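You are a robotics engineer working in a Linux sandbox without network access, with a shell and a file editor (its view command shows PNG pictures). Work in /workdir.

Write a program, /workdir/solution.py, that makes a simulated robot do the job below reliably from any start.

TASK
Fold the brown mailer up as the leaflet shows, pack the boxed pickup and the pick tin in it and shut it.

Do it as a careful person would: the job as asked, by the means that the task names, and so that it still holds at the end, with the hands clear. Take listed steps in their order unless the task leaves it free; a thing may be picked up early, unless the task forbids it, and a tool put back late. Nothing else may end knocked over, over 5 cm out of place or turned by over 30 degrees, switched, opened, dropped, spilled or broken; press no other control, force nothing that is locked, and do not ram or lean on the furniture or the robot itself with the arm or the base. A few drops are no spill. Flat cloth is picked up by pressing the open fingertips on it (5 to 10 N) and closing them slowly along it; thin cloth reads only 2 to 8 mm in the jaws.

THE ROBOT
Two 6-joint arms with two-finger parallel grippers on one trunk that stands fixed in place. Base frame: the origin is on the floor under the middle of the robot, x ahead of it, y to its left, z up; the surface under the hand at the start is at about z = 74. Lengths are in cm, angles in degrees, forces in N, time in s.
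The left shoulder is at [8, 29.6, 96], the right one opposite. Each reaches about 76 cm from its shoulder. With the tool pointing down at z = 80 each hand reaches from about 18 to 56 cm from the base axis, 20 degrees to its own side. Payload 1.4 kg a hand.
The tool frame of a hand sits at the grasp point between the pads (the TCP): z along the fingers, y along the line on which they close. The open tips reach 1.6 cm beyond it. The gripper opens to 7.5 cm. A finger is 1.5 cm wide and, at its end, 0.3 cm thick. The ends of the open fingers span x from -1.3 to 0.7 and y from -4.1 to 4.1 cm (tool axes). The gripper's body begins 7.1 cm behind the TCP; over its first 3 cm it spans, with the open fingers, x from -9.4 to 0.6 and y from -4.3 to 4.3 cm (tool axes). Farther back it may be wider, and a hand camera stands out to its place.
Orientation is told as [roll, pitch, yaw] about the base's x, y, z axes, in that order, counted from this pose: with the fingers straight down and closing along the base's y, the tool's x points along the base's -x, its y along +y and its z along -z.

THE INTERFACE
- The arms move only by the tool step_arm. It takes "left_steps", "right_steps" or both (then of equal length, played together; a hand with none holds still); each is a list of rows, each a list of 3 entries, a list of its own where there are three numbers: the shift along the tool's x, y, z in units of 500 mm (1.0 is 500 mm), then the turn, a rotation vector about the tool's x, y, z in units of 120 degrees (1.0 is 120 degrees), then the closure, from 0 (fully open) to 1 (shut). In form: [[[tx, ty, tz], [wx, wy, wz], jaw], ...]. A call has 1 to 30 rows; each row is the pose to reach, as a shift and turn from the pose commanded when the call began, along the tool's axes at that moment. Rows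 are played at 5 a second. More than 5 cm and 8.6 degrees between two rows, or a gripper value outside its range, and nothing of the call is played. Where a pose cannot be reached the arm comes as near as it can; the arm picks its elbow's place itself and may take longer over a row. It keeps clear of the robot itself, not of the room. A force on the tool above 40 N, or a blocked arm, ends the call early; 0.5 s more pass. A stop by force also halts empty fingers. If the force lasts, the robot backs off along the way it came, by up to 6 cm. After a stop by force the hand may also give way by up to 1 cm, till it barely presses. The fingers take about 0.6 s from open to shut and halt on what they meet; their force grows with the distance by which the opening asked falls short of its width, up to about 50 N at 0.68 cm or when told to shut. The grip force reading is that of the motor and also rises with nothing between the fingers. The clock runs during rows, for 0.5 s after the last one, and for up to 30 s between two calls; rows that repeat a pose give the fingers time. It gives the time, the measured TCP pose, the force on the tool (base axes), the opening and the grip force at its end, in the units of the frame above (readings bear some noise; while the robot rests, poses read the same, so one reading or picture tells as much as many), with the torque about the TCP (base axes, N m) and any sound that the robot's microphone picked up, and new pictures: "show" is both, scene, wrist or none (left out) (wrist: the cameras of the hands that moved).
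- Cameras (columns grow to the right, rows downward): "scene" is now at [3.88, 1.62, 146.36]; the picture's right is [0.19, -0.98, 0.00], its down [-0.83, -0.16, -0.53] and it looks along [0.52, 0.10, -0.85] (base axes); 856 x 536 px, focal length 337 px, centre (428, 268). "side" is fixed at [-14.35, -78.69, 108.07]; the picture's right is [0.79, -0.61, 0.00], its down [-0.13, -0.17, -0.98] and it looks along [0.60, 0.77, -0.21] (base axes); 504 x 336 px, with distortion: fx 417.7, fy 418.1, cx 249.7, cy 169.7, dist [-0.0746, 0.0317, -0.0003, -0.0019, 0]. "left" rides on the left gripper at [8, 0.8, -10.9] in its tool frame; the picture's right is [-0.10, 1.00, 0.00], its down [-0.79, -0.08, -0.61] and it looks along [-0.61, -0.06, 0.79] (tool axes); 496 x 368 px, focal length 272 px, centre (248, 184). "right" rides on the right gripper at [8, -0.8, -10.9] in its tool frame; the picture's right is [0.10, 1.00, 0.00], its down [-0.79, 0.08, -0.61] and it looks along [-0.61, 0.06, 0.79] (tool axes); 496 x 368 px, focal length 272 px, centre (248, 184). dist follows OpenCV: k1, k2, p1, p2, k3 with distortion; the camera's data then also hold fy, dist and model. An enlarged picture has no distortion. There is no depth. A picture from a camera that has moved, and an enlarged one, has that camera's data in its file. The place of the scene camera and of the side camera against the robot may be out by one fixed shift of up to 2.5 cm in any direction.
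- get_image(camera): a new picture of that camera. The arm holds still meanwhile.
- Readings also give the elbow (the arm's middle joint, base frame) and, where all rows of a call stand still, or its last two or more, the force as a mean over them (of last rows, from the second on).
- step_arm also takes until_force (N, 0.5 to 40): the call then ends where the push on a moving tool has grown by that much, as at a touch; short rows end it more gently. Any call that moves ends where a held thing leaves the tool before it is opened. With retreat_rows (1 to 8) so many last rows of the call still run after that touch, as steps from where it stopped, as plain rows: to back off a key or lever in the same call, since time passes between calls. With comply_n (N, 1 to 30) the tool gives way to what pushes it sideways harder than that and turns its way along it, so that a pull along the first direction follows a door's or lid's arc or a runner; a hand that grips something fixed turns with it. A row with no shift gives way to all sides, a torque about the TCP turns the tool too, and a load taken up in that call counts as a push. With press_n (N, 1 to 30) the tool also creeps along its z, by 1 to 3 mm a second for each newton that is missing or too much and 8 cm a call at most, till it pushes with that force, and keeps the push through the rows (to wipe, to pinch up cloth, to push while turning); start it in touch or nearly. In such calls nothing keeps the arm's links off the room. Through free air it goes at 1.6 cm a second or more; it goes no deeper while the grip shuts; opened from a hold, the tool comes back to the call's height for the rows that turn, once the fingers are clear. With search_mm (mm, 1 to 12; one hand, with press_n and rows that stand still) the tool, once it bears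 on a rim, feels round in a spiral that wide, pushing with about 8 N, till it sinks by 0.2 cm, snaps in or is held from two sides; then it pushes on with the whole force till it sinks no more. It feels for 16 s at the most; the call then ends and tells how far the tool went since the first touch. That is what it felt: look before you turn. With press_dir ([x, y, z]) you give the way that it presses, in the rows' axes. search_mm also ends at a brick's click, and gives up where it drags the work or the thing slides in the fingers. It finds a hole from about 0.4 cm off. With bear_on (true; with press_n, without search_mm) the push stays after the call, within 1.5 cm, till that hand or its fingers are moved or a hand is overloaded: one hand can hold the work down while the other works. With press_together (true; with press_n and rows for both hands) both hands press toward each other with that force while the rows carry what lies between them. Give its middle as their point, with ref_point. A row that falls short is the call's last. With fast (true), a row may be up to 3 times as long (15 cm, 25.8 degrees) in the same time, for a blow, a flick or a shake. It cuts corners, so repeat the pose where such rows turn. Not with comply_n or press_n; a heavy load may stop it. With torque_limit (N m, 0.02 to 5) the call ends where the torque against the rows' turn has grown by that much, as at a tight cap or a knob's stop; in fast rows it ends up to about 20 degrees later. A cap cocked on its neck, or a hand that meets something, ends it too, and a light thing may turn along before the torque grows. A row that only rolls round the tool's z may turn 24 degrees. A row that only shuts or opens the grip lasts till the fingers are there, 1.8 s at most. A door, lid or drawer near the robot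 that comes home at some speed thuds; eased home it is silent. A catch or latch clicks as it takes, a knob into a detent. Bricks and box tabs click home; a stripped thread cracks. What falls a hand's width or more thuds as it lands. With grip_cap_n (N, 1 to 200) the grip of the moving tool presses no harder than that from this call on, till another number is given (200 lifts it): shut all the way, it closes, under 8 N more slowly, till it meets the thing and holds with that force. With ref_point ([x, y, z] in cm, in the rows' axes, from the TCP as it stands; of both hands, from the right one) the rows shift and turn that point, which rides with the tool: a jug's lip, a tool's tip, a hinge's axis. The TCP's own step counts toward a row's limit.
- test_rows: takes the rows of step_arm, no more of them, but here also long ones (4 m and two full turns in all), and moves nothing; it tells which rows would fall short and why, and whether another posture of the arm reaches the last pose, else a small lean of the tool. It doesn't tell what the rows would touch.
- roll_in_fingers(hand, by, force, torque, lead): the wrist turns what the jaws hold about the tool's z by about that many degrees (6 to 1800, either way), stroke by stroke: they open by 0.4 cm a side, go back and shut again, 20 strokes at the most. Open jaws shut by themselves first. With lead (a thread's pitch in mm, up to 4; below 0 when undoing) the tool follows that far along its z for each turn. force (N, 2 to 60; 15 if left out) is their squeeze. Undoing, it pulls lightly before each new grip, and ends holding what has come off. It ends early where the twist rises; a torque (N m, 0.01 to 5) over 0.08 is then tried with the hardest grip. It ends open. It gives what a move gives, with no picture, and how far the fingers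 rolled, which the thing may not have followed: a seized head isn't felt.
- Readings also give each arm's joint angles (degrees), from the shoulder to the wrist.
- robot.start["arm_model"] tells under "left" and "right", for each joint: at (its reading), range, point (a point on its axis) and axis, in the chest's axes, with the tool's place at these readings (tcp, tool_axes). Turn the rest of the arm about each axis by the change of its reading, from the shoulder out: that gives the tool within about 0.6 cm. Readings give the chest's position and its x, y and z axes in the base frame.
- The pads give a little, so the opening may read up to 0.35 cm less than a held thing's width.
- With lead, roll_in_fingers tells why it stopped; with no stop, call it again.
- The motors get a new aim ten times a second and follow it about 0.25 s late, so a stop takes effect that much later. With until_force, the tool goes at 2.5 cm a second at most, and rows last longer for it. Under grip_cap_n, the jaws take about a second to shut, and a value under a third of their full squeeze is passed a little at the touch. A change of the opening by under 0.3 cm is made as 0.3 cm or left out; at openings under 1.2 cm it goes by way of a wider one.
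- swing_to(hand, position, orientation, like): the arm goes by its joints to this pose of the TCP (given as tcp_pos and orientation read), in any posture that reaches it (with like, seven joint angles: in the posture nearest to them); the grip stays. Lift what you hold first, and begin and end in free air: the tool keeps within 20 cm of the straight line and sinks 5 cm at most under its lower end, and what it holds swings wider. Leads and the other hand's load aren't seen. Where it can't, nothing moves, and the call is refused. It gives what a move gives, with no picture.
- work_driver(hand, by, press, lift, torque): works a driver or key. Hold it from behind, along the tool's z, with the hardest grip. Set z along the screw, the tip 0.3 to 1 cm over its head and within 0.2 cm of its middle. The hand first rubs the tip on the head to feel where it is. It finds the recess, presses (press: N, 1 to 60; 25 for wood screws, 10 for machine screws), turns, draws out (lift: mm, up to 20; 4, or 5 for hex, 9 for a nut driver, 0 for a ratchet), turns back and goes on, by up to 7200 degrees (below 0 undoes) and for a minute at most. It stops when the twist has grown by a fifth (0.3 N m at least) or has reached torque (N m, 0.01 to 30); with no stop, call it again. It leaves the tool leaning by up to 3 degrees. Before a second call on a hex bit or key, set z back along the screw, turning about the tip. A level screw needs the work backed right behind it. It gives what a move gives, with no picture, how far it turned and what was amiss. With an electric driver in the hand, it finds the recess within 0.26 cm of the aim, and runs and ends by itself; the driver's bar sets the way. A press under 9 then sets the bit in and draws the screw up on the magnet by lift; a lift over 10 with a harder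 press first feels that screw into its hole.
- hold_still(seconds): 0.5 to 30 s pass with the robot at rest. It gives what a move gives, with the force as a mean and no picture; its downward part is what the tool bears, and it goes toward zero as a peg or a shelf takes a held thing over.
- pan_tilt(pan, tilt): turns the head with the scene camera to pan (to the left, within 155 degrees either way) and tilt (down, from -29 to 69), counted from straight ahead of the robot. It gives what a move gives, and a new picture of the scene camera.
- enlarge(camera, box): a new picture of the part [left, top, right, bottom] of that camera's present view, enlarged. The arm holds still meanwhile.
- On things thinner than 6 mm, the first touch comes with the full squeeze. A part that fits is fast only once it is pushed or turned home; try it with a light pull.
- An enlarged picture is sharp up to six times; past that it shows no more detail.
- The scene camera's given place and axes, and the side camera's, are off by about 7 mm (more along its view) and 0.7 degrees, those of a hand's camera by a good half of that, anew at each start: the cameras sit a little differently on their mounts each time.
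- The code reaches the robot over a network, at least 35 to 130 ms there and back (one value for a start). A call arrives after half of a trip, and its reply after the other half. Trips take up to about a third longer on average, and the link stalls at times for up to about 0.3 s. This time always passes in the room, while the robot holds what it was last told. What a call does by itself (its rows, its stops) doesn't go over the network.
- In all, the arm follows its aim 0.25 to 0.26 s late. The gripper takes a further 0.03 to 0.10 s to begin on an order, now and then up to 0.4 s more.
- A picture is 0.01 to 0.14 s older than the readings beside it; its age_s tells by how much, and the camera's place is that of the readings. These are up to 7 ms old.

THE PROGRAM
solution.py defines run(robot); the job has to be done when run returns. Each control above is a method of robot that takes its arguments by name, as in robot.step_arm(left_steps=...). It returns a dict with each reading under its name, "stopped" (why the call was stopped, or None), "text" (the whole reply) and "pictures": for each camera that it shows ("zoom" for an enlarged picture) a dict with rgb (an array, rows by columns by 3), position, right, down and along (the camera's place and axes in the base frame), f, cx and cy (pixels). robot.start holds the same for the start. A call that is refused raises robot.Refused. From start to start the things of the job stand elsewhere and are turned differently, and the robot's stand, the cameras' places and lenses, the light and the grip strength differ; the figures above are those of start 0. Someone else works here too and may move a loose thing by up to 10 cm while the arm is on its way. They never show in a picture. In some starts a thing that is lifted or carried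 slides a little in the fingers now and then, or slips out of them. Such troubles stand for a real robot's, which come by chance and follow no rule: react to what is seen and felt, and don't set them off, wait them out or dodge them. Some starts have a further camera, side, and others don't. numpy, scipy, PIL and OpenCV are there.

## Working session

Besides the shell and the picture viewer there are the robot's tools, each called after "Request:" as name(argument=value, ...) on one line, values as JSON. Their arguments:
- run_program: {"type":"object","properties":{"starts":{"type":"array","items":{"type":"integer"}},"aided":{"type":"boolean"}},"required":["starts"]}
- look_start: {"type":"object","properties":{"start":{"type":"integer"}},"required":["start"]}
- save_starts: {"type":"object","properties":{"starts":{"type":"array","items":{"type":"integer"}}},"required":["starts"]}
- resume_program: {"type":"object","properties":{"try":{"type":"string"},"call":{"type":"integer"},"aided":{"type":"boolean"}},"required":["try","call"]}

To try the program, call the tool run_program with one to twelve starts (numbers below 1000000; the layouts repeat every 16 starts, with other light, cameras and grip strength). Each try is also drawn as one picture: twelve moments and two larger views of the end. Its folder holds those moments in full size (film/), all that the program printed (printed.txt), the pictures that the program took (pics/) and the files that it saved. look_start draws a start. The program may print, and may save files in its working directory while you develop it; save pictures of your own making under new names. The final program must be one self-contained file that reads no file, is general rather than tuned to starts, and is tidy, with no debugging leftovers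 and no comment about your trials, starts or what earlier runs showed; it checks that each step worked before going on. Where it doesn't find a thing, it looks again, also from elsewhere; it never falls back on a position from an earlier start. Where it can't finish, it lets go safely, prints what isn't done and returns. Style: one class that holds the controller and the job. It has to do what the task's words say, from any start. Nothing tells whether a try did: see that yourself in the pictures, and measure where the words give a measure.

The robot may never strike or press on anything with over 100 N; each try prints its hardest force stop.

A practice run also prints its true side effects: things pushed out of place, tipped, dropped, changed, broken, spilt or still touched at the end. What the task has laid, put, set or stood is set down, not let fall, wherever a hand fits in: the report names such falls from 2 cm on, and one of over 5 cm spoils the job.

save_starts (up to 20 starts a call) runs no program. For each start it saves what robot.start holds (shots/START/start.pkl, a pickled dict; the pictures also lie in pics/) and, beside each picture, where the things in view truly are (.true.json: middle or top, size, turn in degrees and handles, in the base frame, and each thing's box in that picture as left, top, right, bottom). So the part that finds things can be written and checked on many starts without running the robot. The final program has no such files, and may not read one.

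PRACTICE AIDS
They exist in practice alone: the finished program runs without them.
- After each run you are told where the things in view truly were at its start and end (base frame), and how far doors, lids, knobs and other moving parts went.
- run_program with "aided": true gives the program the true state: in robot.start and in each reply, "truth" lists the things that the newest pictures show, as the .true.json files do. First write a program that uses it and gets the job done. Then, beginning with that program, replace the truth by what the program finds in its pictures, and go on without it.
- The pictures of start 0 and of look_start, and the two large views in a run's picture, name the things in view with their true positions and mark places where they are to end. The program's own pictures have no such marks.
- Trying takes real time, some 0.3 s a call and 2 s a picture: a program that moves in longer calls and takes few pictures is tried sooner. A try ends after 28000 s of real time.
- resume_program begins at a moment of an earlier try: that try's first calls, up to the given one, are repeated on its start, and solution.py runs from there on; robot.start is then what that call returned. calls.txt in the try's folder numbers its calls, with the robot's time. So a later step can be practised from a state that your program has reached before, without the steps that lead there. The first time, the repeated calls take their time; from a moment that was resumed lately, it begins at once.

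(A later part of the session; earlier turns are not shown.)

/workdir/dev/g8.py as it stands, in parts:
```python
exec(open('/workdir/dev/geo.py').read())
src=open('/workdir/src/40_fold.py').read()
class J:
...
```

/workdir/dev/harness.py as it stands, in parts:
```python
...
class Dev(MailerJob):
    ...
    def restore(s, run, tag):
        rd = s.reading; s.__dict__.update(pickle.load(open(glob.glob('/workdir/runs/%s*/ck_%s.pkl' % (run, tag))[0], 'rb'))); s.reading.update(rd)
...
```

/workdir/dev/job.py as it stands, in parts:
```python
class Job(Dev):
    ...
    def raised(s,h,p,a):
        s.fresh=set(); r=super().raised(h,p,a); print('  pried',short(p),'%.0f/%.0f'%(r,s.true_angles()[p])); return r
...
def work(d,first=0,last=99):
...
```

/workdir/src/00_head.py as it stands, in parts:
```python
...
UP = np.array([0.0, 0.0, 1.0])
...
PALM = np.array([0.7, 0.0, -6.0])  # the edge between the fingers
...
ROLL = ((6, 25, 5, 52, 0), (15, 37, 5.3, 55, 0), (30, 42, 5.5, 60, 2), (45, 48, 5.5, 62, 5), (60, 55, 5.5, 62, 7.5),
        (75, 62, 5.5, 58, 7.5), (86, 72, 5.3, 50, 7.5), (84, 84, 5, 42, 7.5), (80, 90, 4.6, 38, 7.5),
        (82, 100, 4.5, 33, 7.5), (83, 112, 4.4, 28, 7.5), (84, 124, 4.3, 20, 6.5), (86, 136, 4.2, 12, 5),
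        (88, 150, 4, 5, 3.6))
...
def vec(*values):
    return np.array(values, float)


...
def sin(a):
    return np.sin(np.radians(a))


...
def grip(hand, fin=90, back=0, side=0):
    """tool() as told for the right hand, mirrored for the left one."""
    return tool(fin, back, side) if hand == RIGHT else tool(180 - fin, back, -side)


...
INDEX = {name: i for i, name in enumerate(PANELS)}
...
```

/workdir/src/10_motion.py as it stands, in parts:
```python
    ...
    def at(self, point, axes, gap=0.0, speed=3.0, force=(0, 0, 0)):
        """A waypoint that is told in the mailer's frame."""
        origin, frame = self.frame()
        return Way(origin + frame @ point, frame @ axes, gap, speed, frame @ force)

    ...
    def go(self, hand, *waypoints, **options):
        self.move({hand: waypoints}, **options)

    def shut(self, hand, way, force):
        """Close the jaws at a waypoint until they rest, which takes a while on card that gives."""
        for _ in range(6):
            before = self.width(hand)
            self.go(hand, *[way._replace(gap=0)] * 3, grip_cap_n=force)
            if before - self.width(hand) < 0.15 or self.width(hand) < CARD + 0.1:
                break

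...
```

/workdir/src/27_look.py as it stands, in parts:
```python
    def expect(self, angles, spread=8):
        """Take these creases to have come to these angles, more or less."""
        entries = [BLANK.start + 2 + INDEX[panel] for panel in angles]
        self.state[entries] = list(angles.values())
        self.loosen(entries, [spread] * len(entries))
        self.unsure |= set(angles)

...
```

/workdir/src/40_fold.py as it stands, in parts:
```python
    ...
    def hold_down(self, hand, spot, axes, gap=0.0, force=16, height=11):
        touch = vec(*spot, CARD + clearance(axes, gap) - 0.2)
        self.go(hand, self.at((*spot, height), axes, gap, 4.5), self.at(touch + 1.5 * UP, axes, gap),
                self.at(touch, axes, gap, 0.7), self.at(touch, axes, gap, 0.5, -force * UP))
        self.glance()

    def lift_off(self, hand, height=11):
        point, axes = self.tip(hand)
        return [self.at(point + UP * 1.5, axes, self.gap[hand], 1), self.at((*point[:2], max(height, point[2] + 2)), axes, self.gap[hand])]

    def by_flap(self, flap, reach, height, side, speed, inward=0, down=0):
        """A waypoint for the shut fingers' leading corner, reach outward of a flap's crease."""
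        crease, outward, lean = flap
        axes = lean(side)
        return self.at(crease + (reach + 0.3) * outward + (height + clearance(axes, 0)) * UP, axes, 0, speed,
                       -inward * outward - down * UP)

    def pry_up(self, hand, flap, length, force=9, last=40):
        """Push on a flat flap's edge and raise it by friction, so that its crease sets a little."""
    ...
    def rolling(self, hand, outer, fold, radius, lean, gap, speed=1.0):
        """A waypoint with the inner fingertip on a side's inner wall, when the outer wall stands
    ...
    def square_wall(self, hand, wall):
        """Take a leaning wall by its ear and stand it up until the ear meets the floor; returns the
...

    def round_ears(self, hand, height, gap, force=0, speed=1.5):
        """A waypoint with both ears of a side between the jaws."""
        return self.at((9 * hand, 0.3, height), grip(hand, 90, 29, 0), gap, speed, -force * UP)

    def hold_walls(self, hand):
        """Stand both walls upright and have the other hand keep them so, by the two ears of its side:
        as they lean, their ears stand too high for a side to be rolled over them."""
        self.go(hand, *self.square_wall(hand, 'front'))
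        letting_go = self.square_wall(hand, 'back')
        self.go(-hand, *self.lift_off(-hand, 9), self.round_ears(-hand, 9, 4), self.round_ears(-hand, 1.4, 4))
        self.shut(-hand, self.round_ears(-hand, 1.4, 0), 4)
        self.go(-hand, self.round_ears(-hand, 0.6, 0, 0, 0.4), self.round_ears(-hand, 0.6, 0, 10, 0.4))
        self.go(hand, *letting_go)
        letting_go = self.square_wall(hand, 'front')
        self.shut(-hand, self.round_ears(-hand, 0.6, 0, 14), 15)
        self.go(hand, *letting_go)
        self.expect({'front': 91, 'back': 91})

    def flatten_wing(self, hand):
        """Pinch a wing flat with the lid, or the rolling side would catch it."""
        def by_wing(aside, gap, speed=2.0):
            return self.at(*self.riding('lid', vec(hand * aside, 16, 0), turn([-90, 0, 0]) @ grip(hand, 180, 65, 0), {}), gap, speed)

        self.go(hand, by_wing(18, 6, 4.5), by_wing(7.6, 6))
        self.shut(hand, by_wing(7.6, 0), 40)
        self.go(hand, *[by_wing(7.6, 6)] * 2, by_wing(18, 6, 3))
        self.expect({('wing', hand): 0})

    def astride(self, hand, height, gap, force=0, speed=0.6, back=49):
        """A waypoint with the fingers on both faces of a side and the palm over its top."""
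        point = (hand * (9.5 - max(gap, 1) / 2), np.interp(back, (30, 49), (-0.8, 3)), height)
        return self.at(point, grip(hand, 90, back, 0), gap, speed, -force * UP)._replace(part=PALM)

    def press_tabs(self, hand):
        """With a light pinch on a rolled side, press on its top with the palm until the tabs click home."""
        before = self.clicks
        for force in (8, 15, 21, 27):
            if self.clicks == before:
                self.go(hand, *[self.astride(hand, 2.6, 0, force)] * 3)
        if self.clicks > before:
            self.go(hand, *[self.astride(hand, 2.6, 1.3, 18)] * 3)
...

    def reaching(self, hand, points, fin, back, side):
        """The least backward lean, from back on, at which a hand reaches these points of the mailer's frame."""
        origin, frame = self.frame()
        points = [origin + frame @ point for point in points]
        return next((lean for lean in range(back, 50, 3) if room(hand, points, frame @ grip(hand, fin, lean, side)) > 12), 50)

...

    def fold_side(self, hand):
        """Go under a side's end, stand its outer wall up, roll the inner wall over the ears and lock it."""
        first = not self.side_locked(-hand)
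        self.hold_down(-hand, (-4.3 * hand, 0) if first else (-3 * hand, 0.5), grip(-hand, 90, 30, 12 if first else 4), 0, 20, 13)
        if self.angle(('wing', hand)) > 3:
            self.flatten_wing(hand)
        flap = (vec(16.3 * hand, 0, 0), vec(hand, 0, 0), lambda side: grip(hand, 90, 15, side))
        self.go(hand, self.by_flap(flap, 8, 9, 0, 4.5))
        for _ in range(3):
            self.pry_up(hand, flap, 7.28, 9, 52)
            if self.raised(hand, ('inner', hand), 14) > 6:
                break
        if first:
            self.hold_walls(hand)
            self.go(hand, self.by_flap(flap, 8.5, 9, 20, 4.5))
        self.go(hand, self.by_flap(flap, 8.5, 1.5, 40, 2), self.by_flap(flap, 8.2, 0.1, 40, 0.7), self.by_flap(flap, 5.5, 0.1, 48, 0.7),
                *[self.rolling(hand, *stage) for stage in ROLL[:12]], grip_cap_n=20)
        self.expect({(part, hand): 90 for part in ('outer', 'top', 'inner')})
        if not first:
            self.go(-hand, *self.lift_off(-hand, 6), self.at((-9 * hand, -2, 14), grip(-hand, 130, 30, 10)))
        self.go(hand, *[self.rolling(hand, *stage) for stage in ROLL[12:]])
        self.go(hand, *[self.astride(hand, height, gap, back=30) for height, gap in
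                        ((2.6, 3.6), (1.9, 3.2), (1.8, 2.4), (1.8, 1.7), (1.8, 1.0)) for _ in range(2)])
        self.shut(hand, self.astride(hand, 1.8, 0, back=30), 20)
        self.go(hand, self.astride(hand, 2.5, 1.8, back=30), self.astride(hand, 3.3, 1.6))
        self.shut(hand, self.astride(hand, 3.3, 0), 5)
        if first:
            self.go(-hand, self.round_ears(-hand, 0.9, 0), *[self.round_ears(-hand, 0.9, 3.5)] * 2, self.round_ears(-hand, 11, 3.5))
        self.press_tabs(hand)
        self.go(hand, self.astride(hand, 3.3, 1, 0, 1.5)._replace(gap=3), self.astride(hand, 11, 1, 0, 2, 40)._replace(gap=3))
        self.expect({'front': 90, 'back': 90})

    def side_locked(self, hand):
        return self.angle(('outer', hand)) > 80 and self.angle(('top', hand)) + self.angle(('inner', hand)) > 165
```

```bash
cd /workdir; cat > /tmp/p.py <<'E'
s=open('/workdir/src/40_fold.py').read()
a=s.index("    def round_ears"); b=s.index("    def reaching")
s=s[:a]+'''    def round_ears(self, hand, height, gap, force=0, speed=1.5):
        """A waypoint with both ears of a side between the jaws."""
        return self.at((9 * hand, np.interp(height, (0.6, 2.2), (0.4, -0.3)), height), grip(hand, 90, 26, 0), gap, speed, -force * UP)

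    def hold_walls(self, hand):
        """Stand both walls upright and have the other hand keep them so, by the two ears of its side:
        as they lean, their ears stand too high for a side to be rolled over them."""
        self.go(hand, *self.square_wall(hand, 'front'))
        letting_go = self.square_wall(hand, 'back')
        self.go(-hand, *self.lift_off(-hand, 9), self.round_ears(-hand, 9, 4), self.round_ears(-hand, 2.2, 4))
        self.shut(-hand, self.round_ears(-hand, 2.2, 0), 4)
        self.go(-hand, self.round_ears(-hand, 0.6, 0, 0, 0.3), self.round_ears(-hand, 0.6, 0, 14, 0.4))
        self.shut(-hand, self.round_ears(-hand, 0.6, 0, 14), 15)
        self.go(hand, *letting_go)
        self.expect({'front': 90, 'back': 91})

    def push_wing_back(self, hand):
        """Bend a wing backward until it stays so, or the rolling side would catch it."""
        self.go(hand, *[self.at((12.3 * hand, y, 12.5), grip(hand, 90, 55, 0), 0, speed)
                        for y, speed in ((0, 4.5), (3.5, 3), (7.8, 0.8), (7.8, 1), (7.8, 1), (0, 3))])
        self.expect({('wing', hand): -3})

    def astride(self, hand, height, gap, force=0, speed=0.6, back=49, side=0):
        """A waypoint with the fingers on both faces of a side and the palm over its top."""
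        point = (hand * (9.5 - max(gap, 1) / 2 - 4 * sin(side)), np.interp(back, (22, 49), (-1.4, 3)), height)
        return self.at(point, grip(hand, 90, back, side), gap, speed, -force * UP)._replace(part=PALM)

    def pinch_side(self, hand):
        """Close a rolled side. Its tabs drag on the floor, so the inner finger pushes low and rises as it does."""
        self.go(hand, *[self.astride(hand, height, gap, 0, 0.6, 22, side) for height, gap, side in
                        ((2.6, 3.8, 0), (1.3, 3.8, -5), (1.3, 3.0, -9), (1.3, 2.4, -8))], grip_cap_n=200)
        self.go(hand, *[self.astride(hand, height, gap, 0, 0.6, 22, side) for height, gap, side in
                        ((1.4, 1.8, -5), (1.5, 1.3, -2), (1.5, 1.3, 0)) for _ in range(2)], grip_cap_n=25)
        self.shut(hand, self.astride(hand, 1.5, 0, back=22), 20)

    def press_tabs(self, hand):
        """With a light pinch on a rolled side, press on its top with the palm until the tabs click home."""
        before = self.clicks
        for force in (8, 15, 22):
            if self.clicks == before:
                self.go(hand, *[self.astride(hand, 2.6, 0, force)] * 3)
        if self.clicks > before:
            self.go(hand, *[self.astride(hand, 2.6, 1.3, 18)] * 3)
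        self.go(hand, self.astride(hand, 3.2, self.gap[hand], 0, 1.5))
        return self.clicks > before

'''+s[b:]
a=s.index("    def fold_side"); b=s.index("    def side_locked")
s=s[:a]+'''    def fold_side(self, hand):
        """Go under a side's end, stand its outer wall up, roll the inner wall over the ears and lock it."""
        first = not self.side_locked(-hand)
        self.hold_down(-hand, (-4.3 * hand, 0) if first else (-3 * hand, 0.5), grip(-hand, 90, 30, 12 if first else 4), 0, 20, 13)
        flap = (vec(16.3 * hand, 0, 0), vec(hand, 0, 0), lambda side: grip(hand, 90, 15, side))
        self.go(hand, self.by_flap(flap, 8, 9, 0, 4.5))
        for _ in range(3):
            self.pry_up(hand, flap, 7.28, 9, 52)
            if self.raised(hand, ('inner', hand), 14) > 6:
                break
        if first:
            self.hold_walls(hand)
        self.push_wing_back(hand)
        self.go(hand, self.by_flap(flap, 8.5, 9, 20, 4.5), self.by_flap(flap, 8.5, 1.5, 40, 2), self.by_flap(flap, 8.2, 0.1, 40, 0.7),
                self.by_flap(flap, 5.5, 0.1, 48, 0.7), *[self.rolling(hand, *stage) for stage in ROLL[:12]], grip_cap_n=200)
        self.expect({(part, hand): 90 for part in ('outer', 'top', 'inner')})
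        if not first:
            self.go(-hand, *self.lift_off(-hand, 6), self.at((-9 * hand, -2, 14), grip(-hand, 130, 30, 10)))
        self.go(hand, *[self.rolling(hand, *stage) for stage in ROLL[12:]])
        self.pinch_side(hand)
        self.go(hand, *[self.astride(hand, 1.6, 1.9, back=22)] * 2, self.astride(hand, 2.6, 1.9, back=30), self.astride(hand, 3.3, 1.7))
        self.shut(hand, self.astride(hand, 3.3, 0), 5)
        if first:
            self.shut(-hand, self.round_ears(-hand, 0.6, 0, 8), 3)
        locked = self.press_tabs(hand)
        if first:
            self.go(-hand, self.round_ears(-hand, 0.7, 0), *[self.round_ears(-hand, 0.7, 3.5)] * 2, self.at((-9 * hand, -2, 11), grip(-hand, 90, 33, 0), 3.5))
            locked = locked or self.press_tabs(hand)
        self.go(hand, self.astride(hand, 3.3, 1, 0, 1.5)._replace(gap=3), self.astride(hand, 11, 1, 0, 2, 40)._replace(gap=3))
        self.expect({'front': 90, 'back': 90})

'''+s[b:]
open('/workdir/src/40_fold.py','w').write(s)
E
python3 /tmp/p.py; cat > dev/r.py <<'E'
def run(robot):
    d=Job(robot); d.restore('073_start13','sq'); d.give_up=1
    d.state[56+INDEX['front']]=78; d.state[56+INDEX['back']]=81
    d.watch=['outer','top','inner','front','back','lid','wing']; d.watching=('fold_side','hold_walls','pinch_side','press_tabs')
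    work(d,6,6); d.watching=('pinch_side','press_tabs'); d.clicks and work(d,7)
E
dev/mk r
```

```text
(no output)
```

Request:
resume_program(try="082_start13", call=206, aided=true)

```text
start 13: the program ran to its end; ended at 514 s after 78 calls; force stops 0; side effects: none; picture: runs/084_start13/film.png
truly, at the start (base frame, cm): brown mailer middle [35.2, -3.3, 74.1], turned -79.0 degrees; boxed pickup middle [46.8, 24.4, 75.3], turned -12.0 degrees; brown mailer inside top [35.6, -3.2, 74.3], turned -79.0 degrees; pick tin middle [36.5, -35.6, 74.8], turned 139.0 degrees; brown mailer left outer wall middle [32.9, 9.3, 74.1], turned to -0.0 degrees (shut 90.0, open 0.0); brown mailer left wall top middle [32.2, 13.0, 74.1], turned to 0.0 degrees (shut 90.0, open 0.0); brown mailer left front ear middle [24.3, 6.4, 74.1], turned to -0.0 degrees (shut 90.0, open 0.0); brown mailer left inner wall middle [31.5, 16.6, 74.1], turned to 0.0 degrees (shut 90.0, open 0.0); brown mailer left back ear middle [41.9, 9.6, 74.1], turned to 0.0 degrees (shut 90.0, open 0.0); brown mailer front wall middle [26.3, -5.0, 74.1], turned to 0.0 degrees (shut 90.0, open 0.0); brown mailer back wall middle [44.2, -1.6, 74.1], turned to -0.0 degrees (shut 90.0, open 0.0); brown mailer right wall top middle [38.3, -19.6, 74.1], turned to 0.0 degrees (shut 90.0, open 0.0); brown mailer right inner wall middle [38.9, -23.3, 74.1], turned to 0.0 degrees (shut 90.0, open 0.0); brown mailer right front ear middle [28.5, -16.3, 74.1], turned to -0.0 degrees (shut 90.0, open 0.0); brown mailer right outer wall middle [37.6, -15.9, 74.1], turned to -0.0 degrees (shut 90.0, open 0.0); brown mailer left lid wing middle [51.0, 10.6, 74.1], turned to 0.0 degrees (shut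 90.0, open 0.0)
truly, at the end (base frame, cm): brown mailer middle [38.7, -0.4, 74.1], turned -88.0 degrees; boxed pickup middle [41.4, 42.5, 75.3], turned 20.0 degrees; brown mailer inside top [39.1, -0.4, 74.3], turned -88.0 degrees; pick tin middle [41.5, -40.0, 74.8], turned 129.0 degrees; brown mailer right wall top middle [39.3, -14.0, 79.9], turned to 36.1 degrees (shut 90.0, open 0.0); brown mailer left lid wing middle [46.0, 10.7, 86.3], turned to -1.2 degrees (shut 90.0, open 0.0); brown mailer right lid wing middle [47.0, -10.8, 86.3], turned to -2.1 degrees (shut 90.0, open 0.0); brown mailer right inner wall middle [39.2, -10.9, 81.5], turned to 71.2 degrees (shut 90.0, open 0.0); brown mailer left inner wall middle [37.8, 19.9, 74.3], turned to 0.9 degrees (shut 90.0, open 0.0); brown mailer left wall top middle [38.0, 16.2, 74.2], turned to 0.9 degrees (shut 90.0, open 0.0); brown mailer right outer wall middle [39.2, -11.9, 76.9], turned to 51.6 degrees (shut 90.0, open 0.0); brown mailer right front ear middle [35.2, -9.7, 77.9], turned to 87.2 degrees (shut 90.0, open 0.0); brown mailer left front ear middle [34.5, 8.4, 77.9], turned to 89.8 degrees (shut 90.0, open 0.0); brown mailer right back ear middle [42.9, -9.5, 77.9], turned to 83.8 degrees (shut 90.0, open 0.0); brown mailer left back ear middle [42.1, 9.0, 77.9], turned to 84.4 degrees (shut 90.0, open 0.0); brown mailer left outer wall middle [38.2, 12.4, 74.2], turned to 0.0 degrees (shut 90.0, open 0.0)
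truly, parts that move: brown mailer left outer wall turns from 90 (shut) to 0 (open) degrees: -0 at the start, -0 to 2.6 on the way, 0 at the end; brown mailer left wall top turns from 90 (shut) to 0 (open) degrees: 0 at the start, 0 to 1.1 on the way, 0.9 at the end; brown mailer left front ear turns from 90 (shut) to 0 (open) degrees: -0 at the start, -0 to 90.6 on the way, 89.8 at the end; brown mailer left inner wall turns from 90 (shut) to 0 (open) degrees: 0 at the start, 0 to 0.9 on the way, 0.9 at the end; brown mailer left back ear turns from 90 (shut) to 0 (open) degrees: 0 at the start, 0 to 90.1 on the way, 84.4 at the end; brown mailer front wall turns from 90 (shut) to 0 (open) degrees: 0 at the start, 0 to 92.4 on the way, 83.4 at the end; brown mailer back wall turns from 90 (shut) to 0 (open) degrees: -0 at the start, -0 to 92.4 on the way, 83.4 at the end; brown mailer right wall top turns from 90 (shut) to 0 (open) degrees: 0 at the start, -0.2 to 66.1 on the way, 36.1 at the end
```

```bash
cd /workdir; dev/l | sed 's/Ro=-\?0 Rt=-\?[012] //'
```

```text
== runs/084_start13
   210 fold_side:1160 R [24.6 -0.1  9.3] F [-0.  1.  2.] w 0.0 Ri=-0 front=78.2 back=80.0 lid=3 Rw=13  
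  pried Ri 14/14
   220 hold_walls:1042 R [ 9.1 -2.9 11.3] F [ 0.  1. -0.] w 3.52 Ri=14 front=78.3 back=79.9 lid=3 Rw=13  
   225 hold_walls:1044 L [-9.1 -0.4  2.3] F [-0.  1.  2.] w 4.03 Ri=14 front=78.3 back=92.4 lid=-1 Rw=13  
   227 hold_walls:1045 L [-9.  -0.4  2.2] F [-2. -2. -0.] w 0.29 Ro=1 Rt=-0 Ri=14 front=78.2 back=92.4 lid=-1 Rw=13  
   229 hold_walls:1046 L [-9.1  0.1  0.4] F [-2. -2. 12.] w 0.29 Ro=1 Rt=-0 Ri=14 front=88.3 back=92.4 lid=-1 Rw=13 off -0.1 0.2 -2 
   231 hold_walls:1047 L [-9.1  0.1  0.4] F [-1. -0. 13.] w 0.26 Ro=1 Rt=-0 Ri=14 front=88.3 back=92.4 lid=-1 Rw=13 off -0.1 0.2 -2 
   233 hold_walls:1048 R [ 9.2  3.2 11.5] F [ 0. -1. -0.] w 3.55 Ro=1 Rt=-0 Ri=14 front=88.3 back=92.4 lid=-2 Rw=13 off -0.1 0.2 -2 
   237 fold_side:1168 R [ 8.1 -1.2  5. ] F [ 0. -1.  1.] w 6.53 Ro=89 Rt=22 Ri=93 front=88.3 back=91.1 lid=-2 Rw=-2 off -0.1 0.8 2 
   239 fold_side:1173 R [ 7.9 -1.1  4.2] F [ 1. -1.  3.] w 3.58 Ro=88 Rt=19 Ri=122 front=88.3 back=91.2 lid=-2 Rw=-2 off -0.1 0.8 2 
  STOP 240 pinch_side:1064 stopped in row 9 (right hand): the held thing left the tool; the comma
   242 pinch_side:1064 R [ 8.7 -1.1  1.5] F [0. 0. 2.] w 2.3 Ro=90 Rt=45 Ri=126 front=88.3 back=91.2 lid=-2 Rw=-2 off -0.2 0.8 2 
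   244 pinch_side:1066 R [ 8.8 -1.2  1.5] F [ 1. -1. -2.] w 1.34 Ro=90 Rt=51 Ri=124 front=88.3 back=91.2 lid=-2 Rw=-2 off -0.2 0.7 1 
   246 pinch_side:1068 R [ 8.9 -1.3  1.5] F [-1.  1. -0.] w 0.86 Ro=90 Rt=57 Ri=122 front=88.3 back=91.2 lid=-2 Rw=-2 off -0.2 0.7 1 
   248 pinch_side:1068 R [ 8.9 -1.3  1.5] F [-2.  1.  1.] w 0.86 Ro=90 Rt=58 Ri=121 front=88.3 back=91.2 lid=-2 Rw=-2 off -0.1 0.7 1 
   250 fold_side:1175 R [8.5 2.5 3. ] F [ 0. -0.  1.] w 1.6 Ro=90 Rt=46 Ri=124 front=88.4 back=91.2 lid=-2 Rw=-3 off -0.2 0.8 2 
   252 fold_side:1176 R [8.8 2.6 3. ] F [-2. -1.  0.] w 1.25 Ro=90 Rt=50 Ri=124 front=88.4 back=91.2 lid=-2 Rw=-3 off -0.2 0.8 2 
   254 fold_side:1176 R [8.9 2.6 3. ] F [ 1. -3.  0.] w 1.02 Ro=90 Rt=55 Ri=123 front=88.4 back=91.2 lid=-2 Rw=-3 off -0.2 0.8 2 
   256 fold_side:1176 R [8.9 2.6 3. ] F [ 0. -3. -1.] w 0.96 Ro=90 Rt=57 Ri=121 front=88.4 back=91.2 lid=-2 Rw=-3 off -0.2 0.8 2 
   258 fold_side:1178 L [-9.   0.3  0.4] F [-0. -1. 10.] w 0.29 Ro=90 Rt=58 Ri=121 front=88.4 back=91.2 lid=-2 Rw=-3 off -0.2 0.8 2 
   260 press_tabs:1075 R [9.  2.6 2.5] F [ 2. -3. 11.] w 0.93 Ro=90 Rt=60 Ri=119 front=88.4 back=91.2 lid=-2 Rw=-3 off -0.2 0.8 2 
   262 press_tabs:1075 R [8.9 2.5 2.3] F [ 2. -2. 24.] w 0.86 Ro=90 Rt=66 Ri=114 front=88.3 back=91.2 lid=-2 Rw=-2 off -0.2 0.8 2 
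   264 press_tabs:1075 R [9.2 2.2 1.9] F [ 1. -2. 27.] w 0.86 Ro=90 Rt=66 Ri=114 front=88.3 back=91.1 lid=-2 Rw=-2 off -0.2 0.8 2 
   266 press_tabs:1078 R [8.9 2.7 2.9] F [-2. -0. -0.] w 0.86 Ro=90 Rt=65 Ri=115 front=88.3 back=91.1 lid=-2 Rw=-2 off -0.1 0.8 2 
   268 fold_side:1181 L [-8.9 -2.3 10.8] F [-1. -0. -4.] w 3.49 Ro=90 Rt=66 Ri=114 front=88.3 back=91.1 lid=1 Rw=-2 off -0.0 0.9 1 
   270 press_tabs:1075 R [9.1 2.6 2.5] F [ 2. -5. 12.] w 0.86 Ro=90 Rt=66 Ri=114 front=88.2 back=91.1 lid=1 Rw=-2 off -0.1 1.0 1 
   272 press_tabs:1075 R [9.1 2.5 2.3] F [ 2. -3. 18.] w 0.86 Ro=90 Rt=66 Ri=114 front=88.2 back=91.1 lid=1 Rw=-2 off -0.1 1.0 1 
   274 press_tabs:1075 R [9.3 2.4 1.9] F [ 2. -8. 27.] w 0.86 Ro=90 Rt=66 Ri=114 front=88.2 back=91.1 lid=1 Rw=-2 off -0.1 1.0 1 
   276 press_tabs:1078 R [9.  2.7 3. ] F [ 0. -0.  0.] w 0.86 Ro=90 Rt=66 Ri=114 front=88.1 back=91.0 lid=1 Rw=-2 off 0.0 1.0 1 
   278 fold_side:1183 R [ 9.2  1.5 10.8] F [-3.  2. -1.] w 2.85 Ro=88 Rt=46 Ri=103 front=83.4 back=83.4 lid=1 Rw=-2 off 1.9 -0.2 0 tilt 13
fold_sideR 282 (38.7 -0.4 -88)    front=78 back=79 Rfe=92/87! Rw=-2 Ro=53 Rt=31/36! Ri=77/71!
NOT DONE the right side is not locked
  upset the right side is not locked w 7.49 7.49
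```

```bash
cd /workdir; ls; wc -l src/*
```

```text
__pycache__
dev
pics
runs
shots
solution.py
src
start0
  338 src/00_head.py
  104 src/10_motion.py
  170 src/20_fit.py
   92 src/25_find.py
   97 src/27_look.py
  123 src/30_setup.py
  263 src/40_fold.py
   89 src/50_pack.py
   81 src/60_close.py
   58 src/70_job.py
   11 src/90_run.py
 1426 total
```

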